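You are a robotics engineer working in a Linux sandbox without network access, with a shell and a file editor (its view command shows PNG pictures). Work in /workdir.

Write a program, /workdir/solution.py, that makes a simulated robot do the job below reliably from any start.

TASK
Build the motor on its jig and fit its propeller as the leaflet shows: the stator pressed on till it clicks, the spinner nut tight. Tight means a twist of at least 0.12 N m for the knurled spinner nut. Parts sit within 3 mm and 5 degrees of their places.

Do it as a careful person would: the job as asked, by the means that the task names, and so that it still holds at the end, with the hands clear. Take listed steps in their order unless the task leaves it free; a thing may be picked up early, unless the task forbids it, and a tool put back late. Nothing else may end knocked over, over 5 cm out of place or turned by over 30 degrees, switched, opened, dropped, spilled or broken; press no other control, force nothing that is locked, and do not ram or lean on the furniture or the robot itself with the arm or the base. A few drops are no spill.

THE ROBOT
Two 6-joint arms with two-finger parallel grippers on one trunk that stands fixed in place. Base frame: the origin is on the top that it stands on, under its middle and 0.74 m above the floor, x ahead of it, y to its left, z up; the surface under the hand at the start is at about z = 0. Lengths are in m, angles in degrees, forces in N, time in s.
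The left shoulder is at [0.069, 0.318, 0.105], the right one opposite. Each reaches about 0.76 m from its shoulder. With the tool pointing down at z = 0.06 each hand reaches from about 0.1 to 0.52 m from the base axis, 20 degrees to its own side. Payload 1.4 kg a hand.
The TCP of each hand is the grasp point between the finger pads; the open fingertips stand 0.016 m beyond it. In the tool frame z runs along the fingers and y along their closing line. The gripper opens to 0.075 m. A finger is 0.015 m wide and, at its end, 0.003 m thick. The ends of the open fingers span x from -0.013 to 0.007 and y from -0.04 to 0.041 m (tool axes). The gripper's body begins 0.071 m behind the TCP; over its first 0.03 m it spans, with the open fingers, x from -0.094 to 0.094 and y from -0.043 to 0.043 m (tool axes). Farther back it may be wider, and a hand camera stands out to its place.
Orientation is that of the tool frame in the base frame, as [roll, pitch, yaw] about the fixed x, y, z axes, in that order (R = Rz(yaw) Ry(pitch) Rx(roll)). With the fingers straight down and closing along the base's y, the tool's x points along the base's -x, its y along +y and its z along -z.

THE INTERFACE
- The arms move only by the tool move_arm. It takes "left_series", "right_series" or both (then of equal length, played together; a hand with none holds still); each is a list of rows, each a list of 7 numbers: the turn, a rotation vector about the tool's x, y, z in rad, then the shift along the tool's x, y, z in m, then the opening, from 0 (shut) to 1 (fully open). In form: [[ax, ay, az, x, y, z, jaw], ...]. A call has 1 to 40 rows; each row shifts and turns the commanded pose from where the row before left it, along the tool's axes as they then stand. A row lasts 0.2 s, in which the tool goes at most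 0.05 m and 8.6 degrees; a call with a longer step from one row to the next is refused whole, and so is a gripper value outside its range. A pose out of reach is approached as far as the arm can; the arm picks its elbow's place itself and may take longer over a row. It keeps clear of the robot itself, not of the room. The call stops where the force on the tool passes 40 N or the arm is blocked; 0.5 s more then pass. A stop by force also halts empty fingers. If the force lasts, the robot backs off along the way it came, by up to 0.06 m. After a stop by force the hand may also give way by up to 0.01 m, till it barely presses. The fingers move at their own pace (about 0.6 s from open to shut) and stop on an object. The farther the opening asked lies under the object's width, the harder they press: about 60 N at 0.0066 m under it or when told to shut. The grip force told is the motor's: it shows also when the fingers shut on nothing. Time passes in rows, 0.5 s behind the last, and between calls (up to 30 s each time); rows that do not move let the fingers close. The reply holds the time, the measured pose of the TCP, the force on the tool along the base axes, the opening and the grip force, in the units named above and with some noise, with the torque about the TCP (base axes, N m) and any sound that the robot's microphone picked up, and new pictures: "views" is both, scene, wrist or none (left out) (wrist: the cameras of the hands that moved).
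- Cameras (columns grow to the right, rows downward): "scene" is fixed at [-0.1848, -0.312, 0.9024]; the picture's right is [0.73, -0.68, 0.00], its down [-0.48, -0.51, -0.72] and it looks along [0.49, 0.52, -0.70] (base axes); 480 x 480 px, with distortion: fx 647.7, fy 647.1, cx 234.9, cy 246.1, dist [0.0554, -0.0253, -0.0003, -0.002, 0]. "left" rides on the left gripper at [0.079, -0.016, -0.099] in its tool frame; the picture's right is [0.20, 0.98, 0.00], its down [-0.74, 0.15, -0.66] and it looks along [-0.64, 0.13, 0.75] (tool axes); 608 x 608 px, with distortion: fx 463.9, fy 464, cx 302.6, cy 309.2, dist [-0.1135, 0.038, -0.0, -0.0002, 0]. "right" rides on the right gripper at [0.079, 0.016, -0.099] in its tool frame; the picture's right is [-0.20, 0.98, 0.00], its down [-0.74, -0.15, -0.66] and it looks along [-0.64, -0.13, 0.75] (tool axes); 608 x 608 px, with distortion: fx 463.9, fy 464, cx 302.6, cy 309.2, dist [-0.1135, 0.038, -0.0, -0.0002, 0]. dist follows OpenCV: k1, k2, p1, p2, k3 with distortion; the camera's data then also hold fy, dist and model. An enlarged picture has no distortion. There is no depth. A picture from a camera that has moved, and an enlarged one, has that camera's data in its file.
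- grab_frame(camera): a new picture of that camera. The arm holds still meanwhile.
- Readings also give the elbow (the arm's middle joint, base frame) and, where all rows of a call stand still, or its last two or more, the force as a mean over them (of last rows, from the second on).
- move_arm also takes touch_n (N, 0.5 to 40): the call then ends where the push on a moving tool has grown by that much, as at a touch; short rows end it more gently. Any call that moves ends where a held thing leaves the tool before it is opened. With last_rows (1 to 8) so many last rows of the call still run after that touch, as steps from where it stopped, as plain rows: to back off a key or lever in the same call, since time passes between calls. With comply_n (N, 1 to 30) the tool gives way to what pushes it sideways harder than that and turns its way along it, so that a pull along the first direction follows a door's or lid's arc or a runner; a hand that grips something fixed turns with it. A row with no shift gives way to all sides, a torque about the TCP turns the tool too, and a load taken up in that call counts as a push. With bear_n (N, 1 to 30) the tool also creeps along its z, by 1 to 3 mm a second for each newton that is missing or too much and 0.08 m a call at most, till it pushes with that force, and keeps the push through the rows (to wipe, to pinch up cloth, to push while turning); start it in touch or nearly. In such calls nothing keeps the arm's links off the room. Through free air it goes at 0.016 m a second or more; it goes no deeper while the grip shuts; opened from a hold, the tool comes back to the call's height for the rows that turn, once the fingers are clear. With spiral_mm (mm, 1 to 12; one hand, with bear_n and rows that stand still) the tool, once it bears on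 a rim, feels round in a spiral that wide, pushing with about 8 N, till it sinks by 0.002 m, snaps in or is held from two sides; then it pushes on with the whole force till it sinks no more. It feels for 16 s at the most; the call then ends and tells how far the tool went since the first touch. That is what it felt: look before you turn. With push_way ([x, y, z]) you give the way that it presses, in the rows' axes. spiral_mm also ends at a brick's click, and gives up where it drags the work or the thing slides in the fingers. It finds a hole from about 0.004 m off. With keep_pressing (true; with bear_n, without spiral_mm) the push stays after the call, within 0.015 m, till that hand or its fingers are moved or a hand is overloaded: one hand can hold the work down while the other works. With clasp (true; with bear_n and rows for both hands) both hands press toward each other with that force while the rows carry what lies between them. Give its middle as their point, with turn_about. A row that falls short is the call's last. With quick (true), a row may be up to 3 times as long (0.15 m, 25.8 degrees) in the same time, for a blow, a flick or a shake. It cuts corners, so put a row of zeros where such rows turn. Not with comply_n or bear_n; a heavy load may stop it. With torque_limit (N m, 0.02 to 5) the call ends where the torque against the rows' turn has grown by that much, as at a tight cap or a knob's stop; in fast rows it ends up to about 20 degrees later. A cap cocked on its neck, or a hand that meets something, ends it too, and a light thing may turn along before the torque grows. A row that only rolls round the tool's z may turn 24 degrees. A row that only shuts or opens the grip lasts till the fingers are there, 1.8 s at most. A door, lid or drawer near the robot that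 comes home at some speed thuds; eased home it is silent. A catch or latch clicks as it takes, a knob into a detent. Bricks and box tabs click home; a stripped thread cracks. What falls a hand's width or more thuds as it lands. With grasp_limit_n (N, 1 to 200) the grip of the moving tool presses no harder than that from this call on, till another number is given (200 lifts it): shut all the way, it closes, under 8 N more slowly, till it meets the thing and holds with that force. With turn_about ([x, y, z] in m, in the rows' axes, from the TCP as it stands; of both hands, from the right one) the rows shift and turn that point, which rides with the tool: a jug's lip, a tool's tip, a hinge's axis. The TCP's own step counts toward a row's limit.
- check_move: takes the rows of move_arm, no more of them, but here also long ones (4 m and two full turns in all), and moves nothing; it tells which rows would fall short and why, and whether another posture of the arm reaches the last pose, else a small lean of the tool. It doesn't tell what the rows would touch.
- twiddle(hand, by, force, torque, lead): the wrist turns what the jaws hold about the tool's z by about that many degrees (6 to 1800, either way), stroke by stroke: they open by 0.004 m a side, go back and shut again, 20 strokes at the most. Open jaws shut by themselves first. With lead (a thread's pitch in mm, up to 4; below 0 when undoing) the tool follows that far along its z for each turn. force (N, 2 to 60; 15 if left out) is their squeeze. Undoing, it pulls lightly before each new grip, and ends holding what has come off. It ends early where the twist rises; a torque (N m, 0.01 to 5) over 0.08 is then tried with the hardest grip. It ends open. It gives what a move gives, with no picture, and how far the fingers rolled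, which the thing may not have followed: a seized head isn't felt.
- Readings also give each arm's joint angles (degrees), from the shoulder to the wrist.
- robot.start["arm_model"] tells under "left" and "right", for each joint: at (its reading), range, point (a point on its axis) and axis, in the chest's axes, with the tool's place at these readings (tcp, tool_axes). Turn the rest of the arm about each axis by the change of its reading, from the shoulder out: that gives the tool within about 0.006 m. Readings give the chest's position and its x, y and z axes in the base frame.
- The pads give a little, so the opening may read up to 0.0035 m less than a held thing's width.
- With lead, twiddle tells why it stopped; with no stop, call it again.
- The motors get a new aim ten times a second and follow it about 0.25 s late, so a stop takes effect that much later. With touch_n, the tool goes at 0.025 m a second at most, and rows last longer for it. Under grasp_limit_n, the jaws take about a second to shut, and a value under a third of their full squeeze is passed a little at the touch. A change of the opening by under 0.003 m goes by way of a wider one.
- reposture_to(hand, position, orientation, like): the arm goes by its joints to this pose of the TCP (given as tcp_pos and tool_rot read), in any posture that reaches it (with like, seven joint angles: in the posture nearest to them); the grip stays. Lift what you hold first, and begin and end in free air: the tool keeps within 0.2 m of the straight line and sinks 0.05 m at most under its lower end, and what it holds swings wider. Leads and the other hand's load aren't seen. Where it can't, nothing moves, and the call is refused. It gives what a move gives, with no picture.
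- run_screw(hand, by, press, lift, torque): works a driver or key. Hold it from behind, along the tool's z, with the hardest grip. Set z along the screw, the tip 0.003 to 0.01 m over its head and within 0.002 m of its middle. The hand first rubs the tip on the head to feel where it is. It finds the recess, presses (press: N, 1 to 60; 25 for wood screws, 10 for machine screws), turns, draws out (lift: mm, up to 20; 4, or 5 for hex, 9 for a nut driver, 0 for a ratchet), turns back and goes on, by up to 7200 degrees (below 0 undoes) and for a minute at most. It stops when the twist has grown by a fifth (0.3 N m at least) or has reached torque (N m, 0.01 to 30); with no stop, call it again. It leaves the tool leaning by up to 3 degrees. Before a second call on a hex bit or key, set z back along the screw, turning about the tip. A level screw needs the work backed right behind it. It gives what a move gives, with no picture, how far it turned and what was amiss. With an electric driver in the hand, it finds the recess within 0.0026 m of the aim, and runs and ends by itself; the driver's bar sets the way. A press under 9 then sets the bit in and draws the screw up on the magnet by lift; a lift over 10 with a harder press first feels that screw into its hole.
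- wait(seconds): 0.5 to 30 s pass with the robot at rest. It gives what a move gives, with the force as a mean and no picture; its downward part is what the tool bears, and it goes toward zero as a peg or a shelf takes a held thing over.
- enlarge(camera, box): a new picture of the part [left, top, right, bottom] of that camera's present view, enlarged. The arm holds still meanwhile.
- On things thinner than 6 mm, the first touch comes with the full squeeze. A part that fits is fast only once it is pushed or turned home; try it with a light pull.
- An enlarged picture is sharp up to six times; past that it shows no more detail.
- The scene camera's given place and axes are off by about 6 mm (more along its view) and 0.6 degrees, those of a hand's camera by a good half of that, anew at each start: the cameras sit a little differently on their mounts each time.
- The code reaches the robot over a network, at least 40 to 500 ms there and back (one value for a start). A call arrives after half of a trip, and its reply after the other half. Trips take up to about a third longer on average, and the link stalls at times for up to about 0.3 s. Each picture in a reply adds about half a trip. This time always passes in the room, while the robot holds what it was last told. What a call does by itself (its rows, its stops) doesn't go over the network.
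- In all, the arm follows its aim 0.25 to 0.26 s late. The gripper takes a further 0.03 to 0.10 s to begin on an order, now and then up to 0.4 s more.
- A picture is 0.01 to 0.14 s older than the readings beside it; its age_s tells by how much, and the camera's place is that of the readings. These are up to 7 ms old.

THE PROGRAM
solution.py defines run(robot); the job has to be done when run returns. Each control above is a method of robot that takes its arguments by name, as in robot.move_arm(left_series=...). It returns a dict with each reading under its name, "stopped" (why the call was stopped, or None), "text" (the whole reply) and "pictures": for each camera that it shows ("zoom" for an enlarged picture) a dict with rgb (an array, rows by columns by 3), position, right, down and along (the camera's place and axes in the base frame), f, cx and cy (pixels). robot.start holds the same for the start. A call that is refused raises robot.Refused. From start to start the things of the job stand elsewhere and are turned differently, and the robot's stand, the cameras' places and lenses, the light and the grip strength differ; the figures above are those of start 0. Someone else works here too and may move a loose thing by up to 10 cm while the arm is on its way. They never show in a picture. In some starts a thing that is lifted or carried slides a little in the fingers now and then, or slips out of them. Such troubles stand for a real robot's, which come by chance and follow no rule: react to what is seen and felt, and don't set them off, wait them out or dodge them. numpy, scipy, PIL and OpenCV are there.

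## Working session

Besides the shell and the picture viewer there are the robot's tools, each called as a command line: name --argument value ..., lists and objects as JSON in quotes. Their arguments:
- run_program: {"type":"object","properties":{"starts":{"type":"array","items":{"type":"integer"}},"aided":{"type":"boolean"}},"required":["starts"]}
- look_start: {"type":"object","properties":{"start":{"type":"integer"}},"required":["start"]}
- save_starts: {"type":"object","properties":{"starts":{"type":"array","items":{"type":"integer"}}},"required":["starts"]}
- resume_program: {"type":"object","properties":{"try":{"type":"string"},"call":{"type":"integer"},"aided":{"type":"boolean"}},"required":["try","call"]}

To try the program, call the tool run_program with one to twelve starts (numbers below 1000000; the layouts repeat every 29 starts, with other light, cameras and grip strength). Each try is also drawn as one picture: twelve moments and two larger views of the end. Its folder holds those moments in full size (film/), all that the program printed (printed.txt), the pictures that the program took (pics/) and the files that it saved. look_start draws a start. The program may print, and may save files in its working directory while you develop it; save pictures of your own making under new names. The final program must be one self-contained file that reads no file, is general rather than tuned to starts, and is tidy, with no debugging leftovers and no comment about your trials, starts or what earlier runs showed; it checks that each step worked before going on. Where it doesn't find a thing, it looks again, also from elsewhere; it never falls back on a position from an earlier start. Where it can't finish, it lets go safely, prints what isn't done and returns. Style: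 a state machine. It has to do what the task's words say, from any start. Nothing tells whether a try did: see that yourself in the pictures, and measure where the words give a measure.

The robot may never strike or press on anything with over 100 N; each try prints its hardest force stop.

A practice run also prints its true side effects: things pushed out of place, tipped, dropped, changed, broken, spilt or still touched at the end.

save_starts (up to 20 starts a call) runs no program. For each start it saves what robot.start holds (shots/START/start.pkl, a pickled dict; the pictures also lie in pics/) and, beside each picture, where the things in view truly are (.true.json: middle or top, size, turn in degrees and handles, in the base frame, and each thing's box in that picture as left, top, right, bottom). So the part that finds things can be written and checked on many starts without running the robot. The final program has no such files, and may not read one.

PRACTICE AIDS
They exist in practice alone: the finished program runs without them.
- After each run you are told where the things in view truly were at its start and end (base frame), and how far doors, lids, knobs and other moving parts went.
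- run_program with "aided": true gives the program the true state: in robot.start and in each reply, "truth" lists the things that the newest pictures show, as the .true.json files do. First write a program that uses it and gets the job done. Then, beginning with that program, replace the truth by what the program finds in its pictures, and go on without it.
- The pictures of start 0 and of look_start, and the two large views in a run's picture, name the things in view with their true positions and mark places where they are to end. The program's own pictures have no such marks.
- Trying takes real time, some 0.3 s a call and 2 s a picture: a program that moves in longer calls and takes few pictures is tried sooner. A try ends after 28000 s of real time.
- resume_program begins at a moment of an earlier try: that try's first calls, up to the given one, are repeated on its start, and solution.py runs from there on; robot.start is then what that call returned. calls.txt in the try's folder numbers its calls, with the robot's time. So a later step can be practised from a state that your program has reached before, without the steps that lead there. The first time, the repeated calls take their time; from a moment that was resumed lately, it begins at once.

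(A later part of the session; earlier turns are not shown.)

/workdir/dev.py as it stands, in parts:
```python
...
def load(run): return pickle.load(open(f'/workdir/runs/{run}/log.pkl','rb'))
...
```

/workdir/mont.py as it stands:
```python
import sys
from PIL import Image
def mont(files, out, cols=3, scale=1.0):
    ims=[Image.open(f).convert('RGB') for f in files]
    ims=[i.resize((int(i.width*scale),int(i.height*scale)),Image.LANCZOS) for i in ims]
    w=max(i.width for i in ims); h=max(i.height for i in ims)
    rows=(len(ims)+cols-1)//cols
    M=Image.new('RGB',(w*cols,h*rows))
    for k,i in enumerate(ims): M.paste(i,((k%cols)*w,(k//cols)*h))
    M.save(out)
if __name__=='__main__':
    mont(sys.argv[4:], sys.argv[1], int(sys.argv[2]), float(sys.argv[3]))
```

run_program --starts '[79,108,109,86,88,89,90,91]'

```text
start 79: the program ran to its end; ended at 1137 s after 911 calls; force stops 0; side effects: none; picture: runs/042_start79/film.png
truly, at the start (base frame, m): ball bearing middle [0.365, 0.246, 0.008], turned -93.0 degrees; ball bearing middle [0.368, 0.159, 0.017], turned -90.0 degrees; brass spacer middle [0.368, 0.211, 0.018], turned -90.0 degrees; rotor bell middle [0.412, -0.052, 0.027], turned -51.0 degrees; black propeller middle [0.388, -0.32, 0.019], turned -90.0 degrees; red washer middle [0.368, 0.107, 0.017], turned -90.0 degrees; copper wound stator middle [0.174, -0.123, 0.007], turned 14.0 degrees; knurled spinner nut middle [0.126, -0.223, 0.013], turned 143.0 degrees; ear defenders middle [0.618, 0.43, 0.041], turned -70.0 degrees; leaflet middle [0.621, -0.009, 0.133], turned -89.0 degrees; sticky notes middle [0.658, -0.52, 0.005], turned -78.0 degrees
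truly, at the end (base frame, m): motor foot middle [0.328, -0.05, 0.049], turned -90.0 degrees; rotor bell middle [0.328, -0.05, 0.064], turned 38.0 degrees; black propeller middle [0.328, -0.05, 0.077], turned 90.0 degrees; red washer middle [0.328, -0.05, 0.084], turned 148.0 degrees; copper wound stator middle [0.328, -0.05, 0.053], turned -2.0 degrees; knurled spinner nut middle [0.328, -0.05, 0.1], turned 153.0 degrees
The motor is built and its nut is tight.

start 108: the program ran to its end; ended at 1244 s after 857 calls; force stops 0; side effects: none; picture: runs/042_start108/film.png
truly, at the start (base frame, m): motor foot middle [0.153, 0.096, 0.014], turned -56.0 degrees; ball bearing middle [0.365, 0.246, 0.008], turned -93.0 degrees; ball bearing middle [0.368, 0.159, 0.017], turned -90.0 degrees; brass spacer middle [0.368, 0.211, 0.018], turned -90.0 degrees; rotor bell middle [0.412, -0.052, 0.027], turned -51.0 degrees; black propeller middle [0.388, -0.32, 0.019], turned -90.0 degrees; red washer middle [0.368, 0.107, 0.017], turned -90.0 degrees; copper wound stator middle [0.174, -0.123, 0.007], turned 14.0 degrees; knurled spinner nut middle [0.126, -0.223, 0.013], turned 143.0 degrees; ear defenders middle [0.618, 0.43, 0.041], turned -70.0 degrees; leaflet middle [0.621, -0.009, 0.133], turned -89.0 degrees
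truly, at the end (base frame, m): motor foot middle [0.328, -0.05, 0.049], turned -90.0 degrees; rotor bell middle [0.328, -0.05, 0.064], turned 37.0 degrees; black propeller middle [0.328, -0.05, 0.077], turned 92.0 degrees; red washer middle [0.328, -0.05, 0.084], turned 142.0 degrees; copper wound stator middle [0.328, -0.05, 0.053], turned 1.0 degrees; knurled spinner nut middle [0.328, -0.05, 0.1], turned -149.0 degrees
The motor is built and its nut is tight.

start 109: the program ran to its end; ended at 989 s after 679 calls; force stops 0; side effects: none; picture: runs/042_start109/film.png
truly, at the start (base frame, m): motor foot middle [0.199, 0.55, 0.014], turned -117.0 degrees; ball bearing middle [0.318, 0.563, 0.017], turned -90.0 degrees; ball bearing middle [0.316, 0.471, 0.013], turned -95.0 degrees; brass spacer middle [0.318, 0.511, 0.018], turned -90.0 degrees; rotor bell middle [0.259, 0.026, 0.028], turned -103.0 degrees; black propeller middle [0.338, -0.02, 0.019], turned -90.0 degrees; red washer middle [0.318, 0.407, 0.017], turned -90.0 degrees; copper wound stator middle [0.15, 0.414, 0.007], turned 84.0 degrees; knurled spinner nut middle [0.289, -0.113, 0.013], turned 1.0 degrees; sticky notes middle [0.608, -0.22, 0.005], turned -78.0 degrees; leaflet middle [0.491, 0.303, 0.133], turned -97.0 degrees
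truly, at the end (base frame, m): motor foot middle [0.278, 0.25, 0.049], turned 180.0 degrees; rotor bell middle [0.278, 0.251, 0.064], turned 18.0 degrees; black propeller middle [0.278, 0.251, 0.077], turned 90.0 degrees; red washer middle [0.277, 0.251, 0.084], turned -92.0 degrees; copper wound stator middle [0.278, 0.25, 0.053], turned 63.0 degrees; knurled spinner nut middle [0.278, 0.251, 0.1], turned -160.0 degrees; leaflet middle [0.491, 0.303, 0.133], turned -97.0 degrees; sticky notes middle [0.608, -0.22, 0.005], turned -78.0 degrees
GRASP: the motor foot is not to be seen where it should be
The motor is built and its nut is tight.

start 86: the program ran to its end; ended at 1180 s after 849 calls; force stops 0; side effects: none; picture: runs/042_start86/film.png
truly, at the start (base frame, m): motor foot middle [0.155, 0.023, 0.014], turned -38.0 degrees; ball bearing middle [0.368, 0.263, 0.017], turned -90.0 degrees; ball bearing middle [0.371, 0.171, 0.013], turned -83.0 degrees; brass spacer middle [0.368, 0.211, 0.018], turned -90.0 degrees; rotor bell middle [0.424, 0.027, 0.027], turned 119.0 degrees; black propeller middle [0.388, -0.32, 0.019], turned -90.0 degrees; red washer middle [0.366, 0.12, 0.012], turned -102.0 degrees; copper wound stator middle [0.262, 0.132, 0.007], turned 32.0 degrees; knurled spinner nut middle [0.328, -0.187, 0.013], turned 168.0 degrees; ear defenders middle [0.618, 0.43, 0.041], turned -70.0 degrees; leaflet middle [0.63, -0.048, 0.133], turned -97.0 degrees
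truly, at the end (base frame, m): motor foot middle [0.328, -0.05, 0.049], turned -90.0 degrees; rotor bell middle [0.328, -0.05, 0.064], turned 92.0 degrees; black propeller middle [0.328, -0.049, 0.077], turned -90.0 degrees; red washer middle [0.328, -0.05, 0.084], turned 8.0 degrees; copper wound stator middle [0.328, -0.05, 0.053], turned 10.0 degrees; knurled spinner nut middle [0.328, -0.05, 0.1], turned 38.0 degrees
FIT: the right arm was stopped: stopped in row 9 (right hand): the held thing left the tool; the commanded pose is now the measured one
CHECK: the rotor bell is not to be seen on the motor
The motor is built and its nut is tight.

start 88: the program ran to its end; ended at 1115 s after 854 calls; force stops 0; side effects: none; picture: runs/042_start88/film.png
truly, at the start (base frame, m): motor foot middle [0.025, 0.136, 0.014], turned 79.0 degrees; ball bearing middle [0.318, 0.109, 0.017], turned -90.0 degrees; brass spacer middle [0.318, 0.161, 0.018], turned -90.0 degrees; rotor bell middle [0.155, -0.113, 0.027], turned -108.0 degrees; black propeller middle [0.338, -0.37, 0.019], turned -90.0 degrees; red washer middle [0.318, 0.057, 0.017], turned -90.0 degrees; copper wound stator middle [0.241, 0.122, 0.007], turned 48.0 degrees; knurled spinner nut middle [0.21, -0.388, 0.013], turned 107.0 degrees; leaflet middle [0.493, -0.169, 0.133], turned -84.0 degrees; ear defenders middle [0.568, 0.38, 0.041], turned -70.0 degrees; sticky notes middle [0.608, -0.57, 0.005], turned -78.0 degrees
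truly, at the end (base frame, m): motor foot middle [0.278, -0.1, 0.049], turned 180.0 degrees; rotor bell middle [0.278, -0.1, 0.064], turned -79.0 degrees; black propeller middle [0.278, -0.1, 0.077], turned 91.0 degrees; red washer middle [0.278, -0.1, 0.084], turned -88.0 degrees; copper wound stator middle [0.278, -0.1, 0.053], turned 25.0 degrees; knurled spinner nut middle [0.278, -0.1, 0.1], turned -118.0 degrees; leaflet middle [0.493, -0.169, 0.133], turned -84.0 degrees
CHECK: the bearing does not sit in its place
GRASP: the fingers did not close on the bearing
The motor is built and its nut is tight.

start 89: the program ran to its end; ended at 1236 s after 911 calls; force stops 0; side effects: none; picture: runs/042_start89/film.png
truly, at the start (base frame, m): motor foot middle [0.174, 0.05, 0.014], turned 108.0 degrees; ball bearing middle [0.368, 0.263, 0.017], turned -90.0 degrees; ball bearing middle [0.368, 0.159, 0.017], turned -90.0 degrees; brass spacer middle [0.368, 0.211, 0.018], turned -90.0 degrees; rotor bell middle [0.507, -0.257, 0.027], turned -1.0 degrees; black propeller middle [0.388, -0.32, 0.019], turned -90.0 degrees; red washer middle [0.368, 0.107, 0.017], turned -90.0 degrees; copper wound stator middle [0.347, 0.054, 0.007], turned -103.0 degrees; knurled spinner nut middle [0.249, -0.153, 0.013], turned 36.0 degrees; ear defenders middle [0.618, 0.43, 0.041], turned -70.0 degrees; leaflet middle [0.604, 0.068, 0.133], turned -101.0 degrees
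truly, at the end (base frame, m): motor foot middle [0.328, -0.05, 0.049], turned 90.0 degrees; rotor bell middle [0.328, -0.05, 0.064], turned -84.0 degrees; black propeller middle [0.327, -0.05, 0.077], turned -90.0 degrees; red washer middle [0.328, -0.051, 0.084], turned 124.0 degrees; copper wound stator middle [0.328, -0.05, 0.053], turned -112.0 degrees; knurled spinner nut middle [0.328, -0.05, 0.1], turned 54.0 degrees; ear defenders middle [0.618, 0.43, 0.041], turned -70.0 degrees
The motor is built and its nut is tight.

start 90: the program ran to its end; ended at 1217 s after 695 calls; force stops 0; side effects: none; picture: runs/042_start90/film.png
truly, at the start (base frame, m): motor foot middle [0.125, 0.578, 0.014], turned -70.0 degrees; ball bearing middle [0.32, 0.546, 0.008], turned -90.0 degrees; ball bearing middle [0.318, 0.459, 0.017], turned -90.0 degrees; brass spacer middle [0.318, 0.511, 0.018], turned -90.0 degrees; rotor bell middle [0.398, 0.17, 0.027], turned 110.0 degrees; black propeller middle [0.338, -0.02, 0.019], turned -90.0 degrees; red washer middle [0.318, 0.407, 0.017], turned -90.0 degrees; copper wound stator middle [0.405, 0.556, 0.007], turned -52.0 degrees; knurled spinner nut middle [0.393, 0.233, 0.013], turned -98.0 degrees; sticky notes middle [0.608, -0.22, 0.005], turned -78.0 degrees; ear defenders middle [0.568, 0.73, 0.041], turned -70.0 degrees
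truly, at the end (base frame, m): motor foot middle [0.278, 0.25, 0.049], turned -180.0 degrees; rotor bell middle [0.278, 0.25, 0.064], turned -161.0 degrees; black propeller middle [0.278, 0.25, 0.077], turned -89.0 degrees; red washer middle [0.278, 0.25, 0.084], turned 139.0 degrees; copper wound stator middle [0.278, 0.25, 0.053], turned -100.0 degrees; knurled spinner nut middle [0.278, 0.25, 0.1], turned -17.0 degrees; leaflet middle [0.555, 0.193, 0.133], turned -87.0 degrees; sticky notes middle [0.608, -0.22, 0.005], turned -78.0 degrees
GRASP: the rotor bell is not to be seen where it should be
The motor is built and its nut is tight.

start 91: the program ran to its end; ended at 1073 s after 848 calls; force stops 0; side effects: none; picture: runs/042_start91/film.png
truly, at the start (base frame, m): motor foot middle [0.244, 0.074, 0.014], turned -68.0 degrees; ball bearing middle [0.367, 0.251, 0.013], turned -86.0 degrees; ball bearing middle [0.37, 0.133, 0.008], turned -95.0 degrees; brass spacer middle [0.368, 0.211, 0.018], turned -90.0 degrees; rotor bell middle [0.467, -0.064, 0.027], turned -98.0 degrees; black propeller middle [0.388, -0.32, 0.019], turned -90.0 degrees; red washer middle [0.368, 0.107, 0.017], turned -90.0 degrees; copper wound stator middle [0.158, -0.208, 0.007], turned -121.0 degrees; knurled spinner nut middle [0.338, -0.16, 0.013], turned -89.0 degrees; ear defenders middle [0.618, 0.43, 0.041], turned -70.0 degrees; leaflet middle [0.647, -0.059, 0.133], turned -90.0 degrees
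truly, at the end (base frame, m): motor foot middle [0.328, -0.05, 0.049], turned -90.0 degrees; rotor bell middle [0.328, -0.05, 0.064], turned -123.0 degrees; black propeller middle [0.328, -0.049, 0.077], turned -89.0 degrees; red washer middle [0.328, -0.049, 0.084], turned -92.0 degrees; copper wound stator middle [0.328, -0.05, 0.053], turned -133.0 degrees; knurled spinner nut middle [0.328, -0.049, 0.1], turned -21.0 degrees
GRASP: the fingers did not close on the bearing
The motor is built and its nut is tight.
```

```bash
cd /workdir; grep -h NEGRESULT runs/042_*/out.txt | awk '{$1=""; print}' | sort | uniq -c; echo "blades true:"; for f in runs/042_*/out.txt; do awk '/NEGATIVE/{n=1} /==/{n=0} /blades/{print (n?"NEG":"POS"), $NF}' $f; done | sort | awk '{a[$1]=a[$1]" "$2} END{for(k in a) print k,a[k]}' | cut -c1-700; n=$(grep -n "does not sit" runs/042_start88/out.txt | head -1 | cut -d: -f1); sed -n $((n-32)),$((n+32))p runs/042_start88/out.txt | cut -c1-200
```

```text
     16  NEGRESULT brass spacer False
     16  NEGRESULT propeller False
blades true:
POS  0.28 0.53 0.54 0.54 0.54 0.54 0.55 0.55 0.55 0.57 0.57 0.58 0.59 0.59 0.59 0.6 0.6 0.6 0.6 0.61 0.62 0.62 0.63 0.63 0.64 0.64 0.65 0.65 0.65 0.65 0.65 0.66 0.66 0.67 0.67 0.67 0.69 0.69 0.7 0.72 0.72 0.76 0.76 0.76 0.77 0.79 0.79 0.8
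NEG  0.26 0.27 0.27 0.27 0.28 0.28 0.28 0.29 0.29 0.3 0.3 0.31 0.31 0.31 0.32 0.33
 315.3    #52 bearing [145.4  12.5   2.5] tilt [-0.7 -1. ] yaw -0.0 sup 0.98 moved [-0.2  0.3  0.1]
 317.1    #53 bearing [144.4  13.1   2.4] tilt [-0.5 -0.7] yaw -0.0 sup 0.97 moved [-1.   0.6 -0.1]
 319.8    #54 bearing [143.8  13.4   2.8] tilt [-0.4 -0.7] yaw -0.0 sup 0.97 moved [-0.6  0.3  0.4]
 321.8    closed [-0.1  1.1 18.3] w 17.7 51.5
 323.2    #55 bearing [144.1  10.7  13.6] tilt [-0.3  0.6] yaw 0.1 sup 0.95 moved [-0.2 -0.2  0.2]
 323.2 == FIT bearing
 323.2    route right 2 stops to [273.1 -92.3  95.4] crowd 0.0 slack 12.2
 328.0    #56 bearing [272.2 -91.8  77.5] tilt [0.1 0. ] yaw -29.9 sup 0.94 moved [-0. -0.  0.]
 328.0    #57 jig with the foot [272.6 -92.5  -0.2] tilt [-0.4 -0.2] yaw 1.9 sup 0.72 moved [-0.1 -0.3 -0.5]
 328.0 REL bearing [ 0.1  1.  77.7] [0.4 0.2] yaw -31.8 hold [ 0.1  0.1 18. ] [0.3 0.6] lag [-0.5  0.4  0.2] F [1.1, 1.3, 0.3]
 333.2    #58 bearing [271.8 -93.6  66.9] tilt [-0.4 -0.4] yaw -30.1 sup 0.94 moved [-0.  -0.   0.1]
 333.2    #59 jig with the foot [272.8 -92.   -0.1] tilt [-0.5 -0.2] yaw 2.0 sup 0.71 moved [0.3 0.5 0.1]
 333.2 REL bearing [-0.5 -1.4 67. ] [ 0.1 -0.2] yaw -32.1 hold [ 0.2  0.1 17.9] [0.3 0.5] lag [-0.1 -1.   1.1] F [1.2, 1.7, 0.8]
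 337.3    #60 bearing [272.6 -92.3  61. ] tilt [-0.6 -0.8] yaw -30.1 sup 0.93 moved [-0.1 -0.1  0.2]
 337.3    #61 jig with the foot [273.1 -92.1  -0.3] tilt [-0.4 -0.2] yaw 2.0 sup 0.76 moved [ 0.3 -0.1 -0.2]
 337.3 REL bearing [-0.1  0.  61.2] [-0.3 -0.7] yaw -32.1 hold [ 0.3  0.1 17.8] [0.2 0.3] lag [ 0.3 -0.9  4. ] F [0.0, 1.4, 1.0]
 340.5 == CHECK bearing
 340.5    route right 0 stops to [269.7 -95.3 124.3] crowd 0.0 slack 9.3
 342.6    #62 jig with the foot [271.7 -92.5   0.2] tilt [-0.   0.1] yaw 2.1 sup 0.8 moved [-1.4 -0.4  0.5]
 342.6    #63 bearing [275.6 -90.   44.5] tilt [-37.  -23.6] yaw -10.7 sup 0.72 moved [3.9 2.4 1.3]
 342.6    #64 bearing [275.2 -90.3  45.3] tilt [-36.9 -23.6] yaw -11.0 sup 0.71 moved [ 3.5  2.2 -2.9]
 342.6    #65 bearing [267.4 -93.   54.9] tilt [35.7 22.5] yaw -9.4 sup 0.3 moved [-4.3 -0.5  1.7]
 342.6    #66 bearing [273.4 -90.5  58.3] tilt [-12.2 -26.6] yaw -2.0 sup 0.35 moved [1.7 1.9 0.1]
 342.6    #67 bearing [270.  -93.6  63.1] tilt [10.4  5.4] yaw 0.9 sup 0.39 moved [-1.7 -1.1 -0. ]
 342.6    route right 0 stops to [272.8 -96.8 124.8] crowd 0.0 slack 9.3
 347.8    #68 jig with the foot [271.9 -90.2   0.4] tilt [-0.  -0.3] yaw 2.3 sup 0.72 moved [0.2 2.3 0.3]
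 347.8    #69 bearing [272.3 -90.2  44.5] tilt [ -2.4 -12.4] yaw 0.7 sup 0.72 moved [0.5 0.2 1.1]
 347.8    #70 bearing [272.6 -91.3  46.4] tilt [ -5.6 -11.7] yaw 1.5 sup 0.72 moved [ 0.8 -0.9 -2. ]
 347.8    #71 bearing [269.7 -92.7  54.1] tilt [21.8 35.1] yaw -6.1 sup 0.26 moved [-2.2 -2.3  0.6]
 347.8    #72 bearing [271.5 -89.2  61.1] tilt [  5.5 -48.3] yaw 2.4 sup 0.32 moved [-0.4  1.3  2.6]
 347.8    #73 bearing [271.9 -92.4  63.2] tilt [-0.4 13.3] yaw 2.2 sup 0.39 moved [ 0.1 -1.9 -0.3]
 347.8    grasp by right direct True roll 36 lean 13 skew 0 slope 0 strip 1.2696979235329922
 347.8 !! TROUBLE CHECK the bearing does not sit in its place 
 347.8 == RECOVER bearing
 353.0 == GRASP bearing
 353.0    route right 0 stops to [271.6 -94.2  83.6] crowd 0.58 slack 12.6
 355.4    #74 bearing [273.4 -90.7  43.5] tilt [3.9 0.4] yaw 0.8 sup 0.77 moved [ 1.1 -0.5 -1. ]
 358.0    #75 bearing [273.1 -90.8  43.3] tilt [-0.7  3.2] yaw 0.7 sup 0.85 moved [-0.2 -0.  -0.2]
 360.7    #76 bearing [271.4 -95.5  48.2] tilt [-0.2  3.1] yaw 0.7 sup 0.61 moved [-1.8 -4.7  4.9]
 368.4    #77 bearing [273.1 -90.5  43.2] tilt [-0.1  3.4] yaw 0.7 sup 0.71 moved [ 1.8  5.  -5. ]
 376.4    #78 bearing [271.1 -95.6  48. ] tilt [-0.5  3.5] yaw 0.7 sup 0.6 moved [-2.  -5.1  4.8]
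 378.7 !! TROUBLE GRASP the fingers did not close on the bearing 
 378.7 == RECOVER bearing
 381.7 == CHECK bearing
 381.7    route right 2 stops to [268.2 -87.8 125.1] crowd 0.0 slack 10.5
 387.8    #79 jig with the foot [270.6 -93.8  -1. ] tilt [ 0.  -0.1] yaw 2.0 sup 0.75 moved [-1.3 -3.7 -1.5]
 387.8    #80 bearing [270.2 -93.7  42.6] tilt [-0.5  0.8] yaw 2.0 sup 0.86 moved [-0.5  0.2  0.6]
 387.8    #81 bearing [269.9 -93.3  43.6] tilt [-1.1  0.7] yaw 2.0 sup 0.86 moved [-0.8  0.6 -3.4]
 387.8    #82 bearing [272.9 -98.2  53.1] tilt [-22.6  40.9] yaw 12.9 sup 0.29 moved [ 2.3 -4.3  1.1]
 387.8    #83 bearing [270.1 -94.8  58.4] tilt [-1.5 29.5] yaw 1.7 sup 0.32 moved [-0.6 -0.8  1.4]
 387.8    #84 bearing [269.5 -92.5  61.8] tilt [ 8.1 -7.8] yaw 2.9 sup 0.41 moved [-1.1  1.4 -0.2]
 387.8 NEGATIVE brass spacer
 387.8    route right 0 stops to [267.5 -97.  129.6] crowd 0.0 slack 8.3
 393.0    #85 jig with the foot [271.8 -92.3  -0.3] tilt [-0.1 -0.2] yaw 2.2 sup 0.73 moved [1.2 1.5 0.8]
 393.0    #86 brass spacer [276.7 -90.5  49.2] tilt [-37.  -17.4] yaw -3.6 sup 0.35 moved [5.  1.9 0.5]
 393.0    #87 brass spacer [271.3 -92.7  54.9] tilt [ 0.1 -0.8] yaw 2.2 sup 0.35 moved [-0.3 -0.3  1.1]
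 393.0    #88 brass spacer [269.5 -93.8  58.7] tilt [1.  0.4] yaw 2.2 sup 0.43 moved [-2.2 -1.4 -0.1]
 393.0    #89 brass spacer [270.2 -93.5  64. ] tilt [-0.  -0.1] yaw 2.2 sup 0.23 moved [-1.4 -1.   0.3]
 393.0 NEGRESULT brass spacer False
 393.0    route right 0 stops to [272.7 -96.7 130.4] crowd 0.0 slack 8.1
 397.5    #90 jig with the foot [271.6 -90.3   0.3] tilt [-0.3 -0.3] yaw 2.3 sup 0.69 moved [-0.2  2.   0.5]
 397.5    #91 brass spacer [269.6 -90.7  47.3] tilt [ 1.1 -0.5] yaw 2.4 sup 0.38 moved [-1.7 -0.2 -2. ]
 397.5    #92 brass spacer [269.3 -91.2  54.5] tilt [-0.3 -0.4] yaw 2.3 sup 0.28 moved [-1.9 -0.6  0.3]
 397.5    #93 brass spacer [271.7 -90.3  61.7] tilt [ -1.  -43.3] yaw 1.5 sup 0.35 moved [0.4 0.3 2.4]
 397.5    #94 brass spacer [269.9 -94.   64.6] tilt [15.7 29.8] yaw -3.0 sup 0.24 moved [-1.3 -3.4  0.3]
```

```bash
cd /workdir; python3 mont.py m.png 3 0.7 runs/042_start88/s06{3,9}.jpg runs/042_start88/s07{4,5,7}.jpg runs/042_start88/s080.jpg; grep -n "blades" runs/042_*/out.txt | awk '$NF<0.4' | grep -v XX | head -30 | cut -c1-140
```

```text
runs/042_start108/out.txt:318: 589.0    blades [331.4 -52.4  72.8] [-0.2  0.7] 76.5 sup 0.27
runs/042_start108/out.txt:328: 596.1    blades [337.6 -51.3  68.5] [0.1 1.3] 70.2 sup 0.32
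runs/042_start109/out.txt:304: 484.4    blades [271.9 250.5  73.8] [-0.3 -0.1] -72.8 sup 0.3
runs/042_start109/out.txt:314: 490.3    blades [277.6 254.   73.9] [0.2 0.2] -10.8 sup 0.31
runs/042_start79/out.txt:336: 544.6    blades [329.1 -52.   73.2] [-0.3 -0.4] 79.1 sup 0.27
runs/042_start79/out.txt:346: 550.1    blades [335.  -54.2  74. ] [ 0.6 -0.5] 68.1 sup 0.28
runs/042_start86/out.txt:357: 580.1    blades [345.3 -53.3  69.9] [ 0.1 -1.3] 1.2 sup 0.27
runs/042_start86/out.txt:367: 586.3    blades [343.7 -58.5  69.4] [-0.7 -0.7] -26.8 sup 0.29
runs/042_start88/out.txt:379: 655.9    blades [269.8 -93.7  69.3] [-1.4 -0.6] -56.7 sup 0.28
runs/042_start88/out.txt:389: 661.0    blades [272.3 -87.6  73.7] [0.3 0.7] -14.8 sup 0.29
runs/042_start89/out.txt:352: 611.4    blades [329.2 -56.7  73.7] [-0.2 -1.1] -71.5 sup 0.28
runs/042_start89/out.txt:362: 617.3    blades [336.  -54.4  69.9] [ 0.1 -1.3] -16.2 sup 0.31
runs/042_start89/out.txt:443: 734.9    blades [330.9 -47.7  71.2] [-0.2  0.1] -48.0 sup 0.28
runs/042_start90/out.txt:300: 598.3    blades [281.  246.9  68.4] [ 0.4 -0. ] 101.4 sup 0.3
runs/042_start90/out.txt:310: 606.7    blades [282.8 243.3  68.7] [-0.4 -0.8] 165.7 sup 0.33
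runs/042_start91/out.txt:341: 566.1    blades [329.3 -54.8  68.3] [-0.6 -0.4] -1.4 sup 0.26
runs/042_start91/out.txt:351: 571.4    blades [329.9 -53.7  69.9] [ 0.3 -1. ] -19.0 sup 0.31
```

View /workdir/m.png

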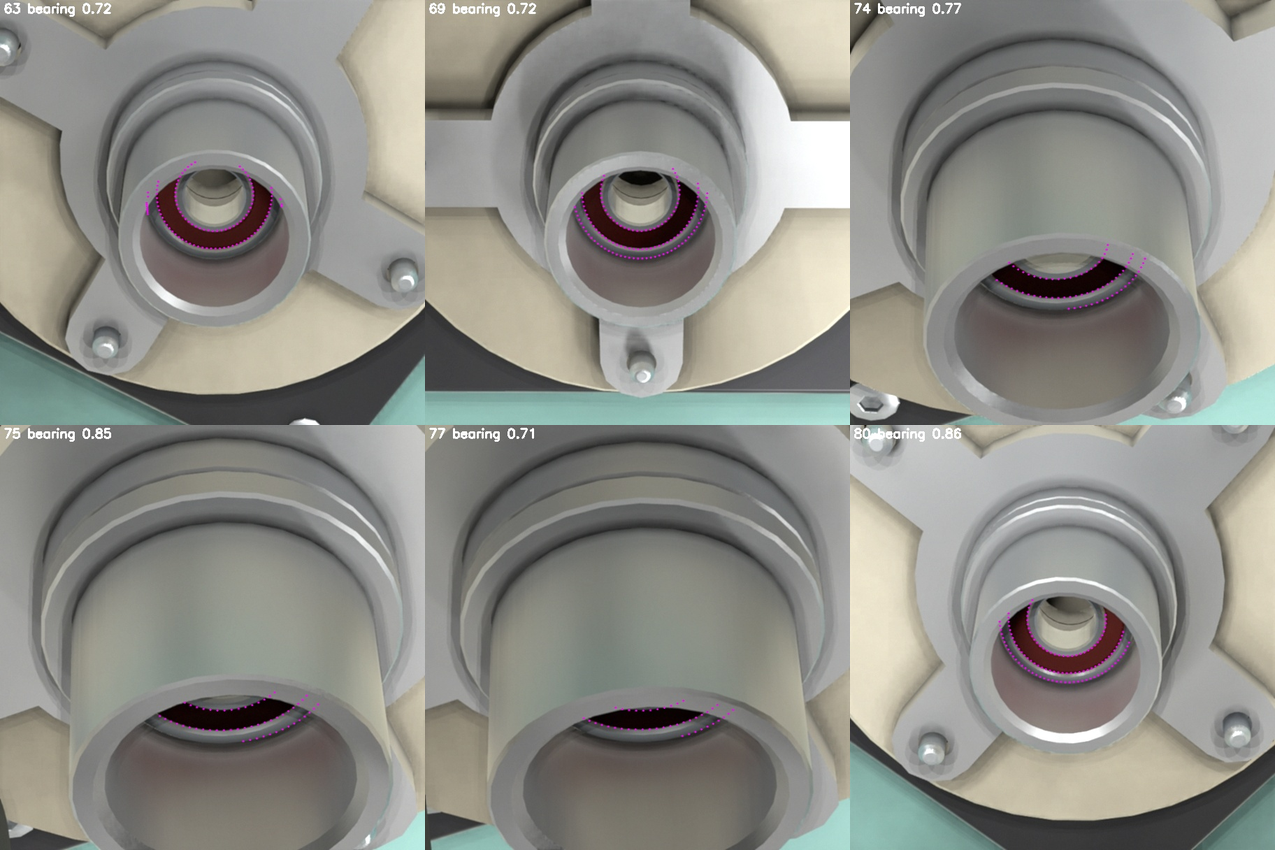

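```bash
cd /workdir; sed -n 430,462p runs/042_start89/out.txt | cut -c1-200; n=$(grep -n "did not close" runs/042_start91/out.txt | head -1 | cut -d: -f1); sed -n $((n-14)),$((n+16))p runs/042_start91/out.txt | cut -c1-200
```

```text
 703.2    #217 red washer [159.8 -41.1  75.1] tilt [-0.2  0.3] yaw -4.2 sup 0.99 moved [0.  0.1 0.1]
 703.2    route left 2 stops to [200.5 -40.5  92.4] crowd 0.51 slack 4.1
 707.5    #218 red washer [200.6 -40.8  73.6] tilt [-0.1 -0.1] yaw 2.0 sup 0.99 moved [ 0. -0. -0.]
 716.5 == INSPECT red washer
 716.5    grasp by right direct True roll 40 lean -6 skew 6 slope 0 strip None
 716.5    route left 2 stops to [316.6 387.3 294.8] crowd 0.79 slack 2.9
 725.8    route right 0 stops to [193.8 -54.6 106.9] crowd 0.0 slack 3.9
 729.9    #219 about right [61. 11.  0. 96. 73. 88.  2.] leaflet True wash[203 -38]0.61/0 nut[ 253 -152]0.73/1
 729.9    #220 red washer [202.7 -38.3   1. ] tilt [-0.  -0.8] yaw -0.0 sup 0.96 moved [-0.  -0.1  0.4]
 729.9 == UNCOVER red washer
 732.6    route right 0 stops to [314.6 -69.4 172. ] crowd 0.0 slack 4.6
 734.9    #221 jig with the foot [335.8 -52.7  -0.1] tilt [0.2 0.1] yaw -0.2 sup 0.54 moved [ 1.2 -1.8 -0.2]
 734.9    #222 rotor bell [334.3 -54.   36. ] tilt [-0.1  1.1] yaw -50.6 sup 0.25 moved [-2.2 -0.5 -0.5]
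 734.9    blades [330.9 -47.7  71.2] [-0.2  0.1] -48.0 sup 0.28
 734.9 == INSPECT red washer
 734.9    grasp by right direct True roll 0 lean 6 skew 5 slope 0 strip None
 734.9    route right 0 stops to [195.7 -51.2 107.9] crowd 0.0 slack 6.5
 740.9    #223 about right [61. 12.  0. 95. 74. 88.  2.] leaflet True wash[203 -38]0.63/0 nut[ 253 -152]0.74/1
 740.9    #224 red washer [202.9 -38.6   1.5] tilt [-0.1 -0.8] yaw -0.0 sup 0.97 moved [-0.2 -0.3  0.7]
 740.9    grasp by right direct True roll 0 lean 6 skew 5 slope 0 strip None
 740.9 == GRASP red washer
 740.9    route right 0 stops to [202.1 -40.1  39. ] crowd 0.0 slack 18.7
 745.1    #225 red washer [203.  -38.1   1.2] tilt [-0.3 -0.7] yaw -0.0 sup 0.98 moved [ 0.1  0.5 -0.2]
 747.2    #226 red washer [203.5 -38.3   1.3] tilt [-0.3 -0.7] yaw -0.0 sup 0.98 moved [ 0.6 -0.1  0.1]
 749.1    #227 red washer [203.5 -38.1   1.1] tilt [-0.3 -0.8] yaw -0.0 sup 0.98 moved [-0.1  0.1 -0.2]
 751.8    closed [-0.7 -0.2 18.1] w 19.5 55.8
 753.2    #228 red washer [202.8 -40.6  12.8] tilt [-0.2  0.4] yaw -0.1 sup 0.99 moved [0.6 1.1 0.2]
 753.2 == FIT red washer
 753.2    route right 2 stops to [333.5 -54.9 123.2] crowd 0.0 slack 5.3
 758.5    #229 red washer [335.4 -54.1 101.5] tilt [0.7 0.6] yaw -19.3 sup 0.99 moved [-0.3 -0.1  0.4]
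 758.5    #230 jig with the foot [334.9 -52.6  -0. ] tilt [-0.2 -0. ] yaw -0.2 sup 0.66 moved [-0.9  0.   0.1]
 758.5    #231 rotor bell [337.5 -51.7  37.2] tilt [-9.8 -6.2] yaw 3.8 sup 0.29 moved [2.1 1.8 0.6]
 758.5 REL red washer [  0.8  -1.4 101.6] [0.9 0.6] yaw -19.1 hold [-1.7  0.  17.7] [-5.3  0. ] lag [-0.4 -1.3 -4.2] F [-2.0, -0.4, 0.0]
 331.2    #92 brass spacer [329.8 -52.9  65.6] tilt [-23.2 -14.4] yaw -4.4 sup 0.49 moved [-0.8 -0.6  1.3]
 331.2 == FIND bearing
 331.2 == INSPECT bearing
 331.2    grasp by right direct True roll 13 lean 40 skew 6 slope 0 strip 1.5462944085500554
 331.2    route right 0 stops to [333.9 187.8  95. ] crowd 0.0 slack 12.9
 335.6    #93 about right [62. 44.  0. 55. 44. 90. -0.] leaflet True stat[ 158 -209]0.54/0 bell[469 -66]0.74/1 nut[ 376 -205]0.35/107 nut[ 338 -162]0.71/2 prop[ 379 -336]0.60/1 nut[ 387 -431]0.36/91 w
 335.6    #94 bearing [374.  252.1  15.8] tilt [-10.5 -34.5] yaw -5.8 sup 0.95 moved [-2.3 -3.3  1.8]
 335.6    grasp by right direct True roll 13 lean 42 skew 3 slope 0 strip 1.5460016373351684
 335.6 == GRASP bearing
 335.6    route right 2 stops to [370.5 240.4  53.7] crowd 0.0 slack 12.3
 341.3    #95 bearing [376.9 250.   16. ] tilt [-10.5 -34.6] yaw -5.8 sup 0.95 moved [ 2.8 -2.1  0.2]
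 343.0    #96 bearing [375.4 250.2  16.9] tilt [-10.2 -34.5] yaw -5.7 sup 0.94 moved [-1.5  0.2  1. ]
 357.1    #97 bearing [376.2 249.9  16.3] tilt [-10.1 -34.5] yaw -5.6 sup 0.95 moved [ 0.7 -0.3 -0.6]
 358.1    #98 bearing [375.1 249.8  16.8] tilt [-10.1 -34.4] yaw -5.6 sup 0.94 moved [-1.1 -0.1  0.5]
 360.0 !! TROUBLE GRASP the fingers did not close on the bearing 
 360.0 == RECOVER bearing
 363.4 == FIND bearing
 363.4 == INSPECT bearing
 363.4    grasp by left direct False roll 82 lean 39 skew 0 slope 0 strip 1.5460016373351684
 363.4    route right 2 stops to [ 300.2 -395.   287.8] crowd 0.0 slack 2.9
 372.0    route left 0 stops to [363.3 238.7 131.2] crowd 0.0 slack 3.7
 374.8    #99 about left [ 4. 14.  0. 88. 79. 89. 55.] leaflet True stat[ 158 -209]0.54/0 bell[469 -66]0.74/1 nut[ 376 -205]0.35/107 nut[ 338 -162]0.71/2 prop[ 379 -336]0.60/1 nut[ 387 -431]0.36/91 wa
 374.8    #100 bearing [363.2 248.    9.8] tilt [-3.9 -3.3] yaw -0.1 sup 0.81 moved [ 0.7  0.9 -2.1]
 374.8    grasp by left direct False roll 98 lean 0 skew 5 slope 0 strip 1.5458558769974078
 374.8 == GRASP bearing
 374.8    route left 0 stops to [363.  247.9  47.8] crowd 0.0 slack 9.9
 378.3    #101 bearing [363.7 252.4  10.9] tilt [-10.1 -33.3] yaw 0.8 sup 0.97 moved [0.5 4.4 1.1]
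 381.4    #102 bearing [364.  252.4  10.2] tilt [-10.  -33.3] yaw 0.9 sup 0.98 moved [ 0.3 -0.1 -0.6]
 389.7    #103 bearing [363.9 250.6  10.4] tilt [-10.3 -33.3] yaw 0.7 sup 0.98 moved [-0.1 -1.8  0.2]
 391.6    closed [-1.5  0.  15.7] w 18.2 50.0
 393.0    #104 bearing [360.6 250.8  23.7] tilt [-12.  -32.1] yaw 6.8 sup 0.93 moved [ 0.8 -0.2  0.9]
```

```bash
cd /workdir; n=$(grep -n "held thing left" runs/042_start86/out.txt | head -1 | cut -d: -f1); sed -n $((n-10)),$((n+50))p runs/042_start86/out.txt | cut -c1-200; for s in 79 108 109 86 88 89 90 91; do echo -n "$s: "; grep "nut turned" runs/042_start$s/out.txt | awk '{printf "%s%s ", $4, ($5=="True"?"!":"")}'; echo; done
```

```text
 485.0    grasp by right direct True roll 0 lean 12 skew 11 slope 0 strip 
 485.0 == GRASP rotor bell
 485.0    route right 0 stops to [440.3  17.1  87. ] crowd 0.0 slack 10.0
 489.8    #137 rotor bell [441.   19.6  -0.6] tilt [-0.3 -0.2] yaw 56.5 sup 0.83 moved [-1.9  0.3 -0.1]
 492.4    #138 rotor bell [440.2  21.3   0.2] tilt [-0.5 -0.2] yaw 56.7 sup 0.81 moved [-0.8  1.7  0.8]
 493.6    #139 rotor bell [439.5  22.3   0.2] tilt [-0.5 -0.3] yaw 56.7 sup 0.79 moved [-0.7  1.  -0. ]
 496.4    closed [ 3.3  1.8 33.3] w 52.3 55.7
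 497.8    #140 rotor bell [440.7  20.9  18.4] tilt [ 0.4 -1.4] yaw 57.6 sup 0.81 moved [0.  0.7 0.1]
 497.8 == FIT rotor bell
 497.8    route right 2 stops to [339.6 -56.1 110.1] crowd 0.0 slack 11.2
 500.7    reply right stopped in row 9 (right hand): the held thing left the tool; the commanded pose is now the measured one F [-1.4 -0.3 -0.6] T [-0.02, 0.0, -0.02] roll 0.3
 500.7 !! TROUBLE FIT the right arm was stopped: stopped in row 9 (right hand): the held thing left the tool; the commanded pose is now the measured one 
 500.7 == RECOVER rotor bell
 504.7 == CHECK rotor bell
 504.7    route right 0 stops to [331.3 -58.6 118.3] crowd 0.0 slack 7.8
 507.5    #141 jig with the foot [344.3 -55.1  -0.3] tilt [-0.2 -0. ] yaw -2.6 sup 0.78 moved [ 1.6 -1.4 -0.2]
 507.5    #142 rotor bell [338.1 -62.1  36.9] tilt [ 8.7 12. ] yaw -2.7 sup 0.3 moved [-6.1 -6.9  0.3]
 507.5    #143 rotor bell [348.4 -52.7  42.5] tilt [-13.5  -7.5] yaw -3.6 sup 0.26 moved [4.2 2.5 0.8]
 507.5    #144 rotor bell [347.4 -53.2  47.9] tilt [-12.7   1.2] yaw 13.2 sup 0.24 moved [3.3 2.  1.2]
 507.5    #145 rotor bell [341.5 -47.7  51.5] tilt [  6.6 -10.6] yaw -1.8 sup 0.21 moved [-2.6  7.5 -0.2]
 507.5    #146 rotor bell [343.6 -45.5  57.2] tilt [ -0.4 -14.9] yaw -0.8 sup 0.19 moved [-0.6  9.6  0.5]
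 507.5    #147 rotor bell [342.3 -45.8  62.2] tilt [  1.8 -14.2] yaw -0.6 sup 0.18 moved [-1.8  9.4  0.5]
 507.5    route right 0 stops to [337.9 -65.7 118.1] crowd 0.0 slack 10.2
 514.1    #148 jig with the foot [341.9 -53.3   0.5] tilt [-0.1 -0.2] yaw -2.2 sup 0.72 moved [-2.5  1.8  0.8]
 514.1    #149 rotor bell [340.3 -55.3  36.8] tilt [0.8 0.2] yaw 11.4 sup 0.29 moved [-1.5 -1.9 -0.7]
 514.1    #150 rotor bell [349.3 -60.8  44.1] tilt [-12.1   9.1] yaw -1.3 sup 0.28 moved [ 7.5 -7.4  1.6]
 514.1    #151 rotor bell [344.3 -63.2  48.6] tilt [-0.4 15.8] yaw -1.7 sup 0.23 moved [ 2.6 -9.7  1.1]
 514.1    #152 rotor bell [347.4 -60.7  52.3] tilt [-7.  13.6] yaw -1.0 sup 0.19 moved [ 5.6 -7.2 -0.2]
 514.1    #153 rotor bell [333.9 -54.9  57.7] tilt [16.   1.3] yaw -1.1 sup 0.19 moved [-7.9 -1.3  0.2]
 514.1    #154 rotor bell [333.  -54.8  63.2] tilt [14.  -0.1] yaw 4.9 sup 0.18 moved [-8.7 -1.3  0.7]
 514.1 !! TROUBLE CHECK the rotor bell is not to be seen on the motor 
 514.1 == RECOVER rotor bell
 520.0 == FIND rotor bell
 520.0    route right 0 stops to [ 242.7 -130.4  231.9] crowd 0.0 slack 3.2
 523.2    #155 about right [ 45. -10.   0.  88.  83.  90.   0.] leaflet True prop[ 397 -329]0.61/1 nut[ 341 -192]0.65/1 wash[379 112]0.84/1 bell[469  25]0.52/13
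 523.2 == FIND rotor bell
 523.2 == INSPECT rotor bell
 523.2    grasp by right direct True roll -20 lean 19 skew 6 slope -1 strip 
 523.2    route right 0 stops to [430.   14.5 130.5] crowd 0.0 slack 5.3
 529.3    #156 about right [37. 43.  0. 44. 79. 88. 57.] leaflet True prop[ 397 -329]0.61/1 nut[ 341 -192]0.65/1 wash[379 112]0.84/1 bell[463  27]0.62/14
 529.3    #157 rotor bell [463.4  26.8   0.4] tilt [-13.4  -3.4] yaw -1.8 sup 0.81 moved [-0.1 -0.   0.3]
 529.3    grasp by right direct True roll -30 lean 17 skew 3 slope 1 strip 
 529.3 == GRASP rotor bell
 529.3    route right 0 stops to [454.9  24.7  90.2] crowd 0.0 slack 7.0
 533.6    #158 rotor bell [462.   29.5   0.9] tilt [-13.8  -3.5] yaw -1.6 sup 0.83 moved [-1.3  2.7  0.5]
 536.3    #159 rotor bell [461.3  30.2   1.2] tilt [-13.8  -3.6] yaw -1.6 sup 0.8 moved [-0.8  0.7  0.4]
 537.5    #160 rotor bell [461.1  30.3   1.2] tilt [-13.8  -3.6] yaw -1.6 sup 0.8 moved [-0.2  0.1  0. ]
 540.5    closed [ 1.8  0.  33.8] w 52.8 55.6
 541.9    #161 rotor bell [460.1  29.2  17.5] tilt [-14.   -3.6] yaw -1.6 sup 0.79 moved [0.  0.  0.2]
 543.6 == FIT rotor bell
 543.6    route right 2 stops to [341.8 -53.2 111.2] crowd 0.01 slack 5.4
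 548.9    #162 rotor bell [340.8 -53.5  77.1] tilt [ 0.5 -0.1] yaw 61.3 sup 0.78 moved [-0. -0. -0.]
 548.9    #163 jig with the foot [341.4 -53.6   0.4] tilt [ 0.  -0.2] yaw -2.1 sup 0.74 moved [-0.5 -0.3 -0.1]
 548.9 REL rotor bell [-0.7  0.3 76.7] [0.5 0.1] yaw -26.6 hold [ 1.7  0.1 33.6] [-2.2 -0.3] lag [-0.6  0.  -0.4] F [1.2, 0.9, -1.9]
 554.9    #164 rotor bell [340.8 -52.2  67.7] tilt [-0.4 -0.5] yaw 60.8 sup 0.79 moved [ 0.   0.1 -0. ]
 554.9    #165 jig with the foot [342.8 -54.2   0.3] tilt [-0.1 -0.2] yaw -2.3 sup 0.71 moved [ 1.3 -0.6 -0.1]
 554.9 REL rotor bell [-2.   2.2 67.4] [-0.4 -0.3] yaw -26.9 hold [ 1.7  0.1 33.7] [-2.1 -0.3] lag [-1.5  1.   2.2] F [1.1, 1.1, 0.5]
 560.3    #166 rotor bell [342.2 -55.   52. ] tilt [-0.5 -0.2] yaw 60.9 sup 0.77 moved [-0.  -0.2  0.1]
 560.3    #167 jig with the foot [342.3 -54.    1.2] tilt [-0.2 -0.3] yaw -2.3 sup 0.73 moved [-0.5  0.2  0.8]
 560.3 REL rotor bell [ 0.1 -0.7 50.8] [-0.4  0.1] yaw -26.7 hold [ 1.8  0.1 33.5] [-2.4 -0.3] lag [-1.7  0.2  2.7] F [2.8, 4.7, 0.3]
 563.7    #168 rotor bell [342.9 -55.   37.5] tilt [-0.8 -0.5] yaw 60.9 sup 0.77 moved [ 0.1  0.1 -0.1]
79: 210.1 209.6 209.3 209.5 209.8 209.6 209.6 24.9 24.5 14.2! 2.0! 107.0 
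108: 209.6 209.6 209.5 209.4 209.4 209.1 208.8 42.2 24.3 3.2! 0.8! 105.8 
109: 210.1 209.4 209.3 209.4 209.3 209.4 167.9 23.1 1.7! 0.8! 97.5 
86: 209.3 209.7 209.5 209.4 209.3 209.5 209.5 67.6 149.5 24.2 8.2! 1.6! 127.5 
88: 209.4 209.4 209.7 209.9 209.5 210.0 165.8 42.1 24.4 3.7! 1.2! 105.2 
89: 209.4 209.2 209.2 209.2 209.5 210.0 168.2 127.4 24.8 24.9 24.7 16.9! 0.4! 118.8 
90: 209.5 209.6 209.3 209.5 209.5 209.6 167.0 126.3 23.1 3.5! 2.5! 99.3 
91: 209.3 209.0 209.6 209.8 209.7 210.1 137.3 137.9 24.3 4.8! 0.9! 119.6 
```

```bash
cd /workdir; grep -n "blades" runs/042_start89/out.txt; awk '$0 ~ /73[0-9]\.[0-9]/' runs/042_start89/calls.txt | cut -c1-140 | head -20; ls runs/042_start89/pics | wc -l; ls runs/042_start89/pics | sed -n 1,6p
```

```text
352: 611.4    blades [329.2 -56.7  73.7] [-0.2 -1.1] -71.5 sup 0.28
362: 617.3    blades [336.  -54.4  69.9] [ 0.1 -1.3] -16.2 sup 0.31
375: 624.6    blades [ 391.3 -327.9   14.8] [-2.6  1.5] -0.7 sup 0.79
407: 672.3    blades [333.3 -53.1  75.2] [-0.4 -1.3] -87.3 sup 0.54
443: 734.9    blades [330.9 -47.7  71.2] [-0.2  0.1] -48.0 sup 0.28
500: 800.5    blades [333.5 -53.2  75.4] [-0.8  0.2] -61.9 sup 0.54
586:1045.3    blades [332.9 -52.3  74.6] [-0.4 -0.8] 66.0 sup 0.63
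598:1070.7    blades [332.4 -52.8  74.9] [-0.8  0.1] -61.6 sup 0.6
655:1201.7    blades [336.1 -53.5  72.9] [-1.6  0.2] -60.8 sup 0.59
667:1226.3    blades [332.9 -53.   74.4] [-1.2 -0.2] 0.6 sup 0.6
562 730.0 s grab_frame
563 731.3 s enlarge
564 732.6 s move_arm
565 734.1 s move_arm
566 734.9 s move_arm
567 735.0 s enlarge
568 736.4 s enlarge
569 737.0 s grab_frame
612
000_left.json
000_left.png
000_right.json
000_right.png
000_scene.json
000_scene.png
```

```bash
cd /workdir; cat > t63.py <<'EOF'
import glob,json,sys
d=sys.argv[1]; t0,t1=float(sys.argv[2]),float(sys.argv[3])
for f in sorted(glob.glob(f'runs/{d}/pics/*.json')):
    j=json.load(open(f))
    if f.endswith('000_left.json'): print(j.keys())
    t=j.get('t')
    if t is not None and t0<=t<=t1: print(f,t)
EOF
python3 t63.py 042_start89 734 738; ls runs/042_start89/pics | grep -v "zoom\|json" | tr '\n' ' '
```

```text
dict_keys(['position', 'right', 'down', 'along', 'f', 'cx', 'cy', 'fy', 'dist', 'model', 'age_s'])
000_left.png 000_right.png 000_scene.png 001_left.png 002_right.png 022_left.png 028_right.png 034_left.png 040_left.png 048_right.png 053_right.png 058_right.png 063_right.png 070_left.png 074_left.png 080_right.png 084_right.png 090_left.png 094_left.png 100_right.png 105_right.png 109_right.png 156_left.png 182_left.png 196_right.png 249_left.png 270_left.png 284_right.png 326_left.png 349_left.png 361_right.png 403_right.png 450_right.png 502_right.png 508_right.png 513_right.png 515_right.png 562_right.png 568_left.png 590_left.png 595_left.png 609_right.png 616_right.png 619_right.png 673_right.png 680_right.png 683_right.png 821_right.png 843_right.png 859_left.png 860_scene.png 940_right.png 962_right.png 
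```

```bash
cd /workdir; python3 mont.py m.png 3 0.8 runs/042_start89/pics/562_right.png runs/042_start89/pics/616_right.png runs/042_start89/pics/683_right.png runs/042_start89/s221.jpg runs/042_start89/s222.jpg runs/042_start89/pics/680_right.png
```

```text
(no output)
```

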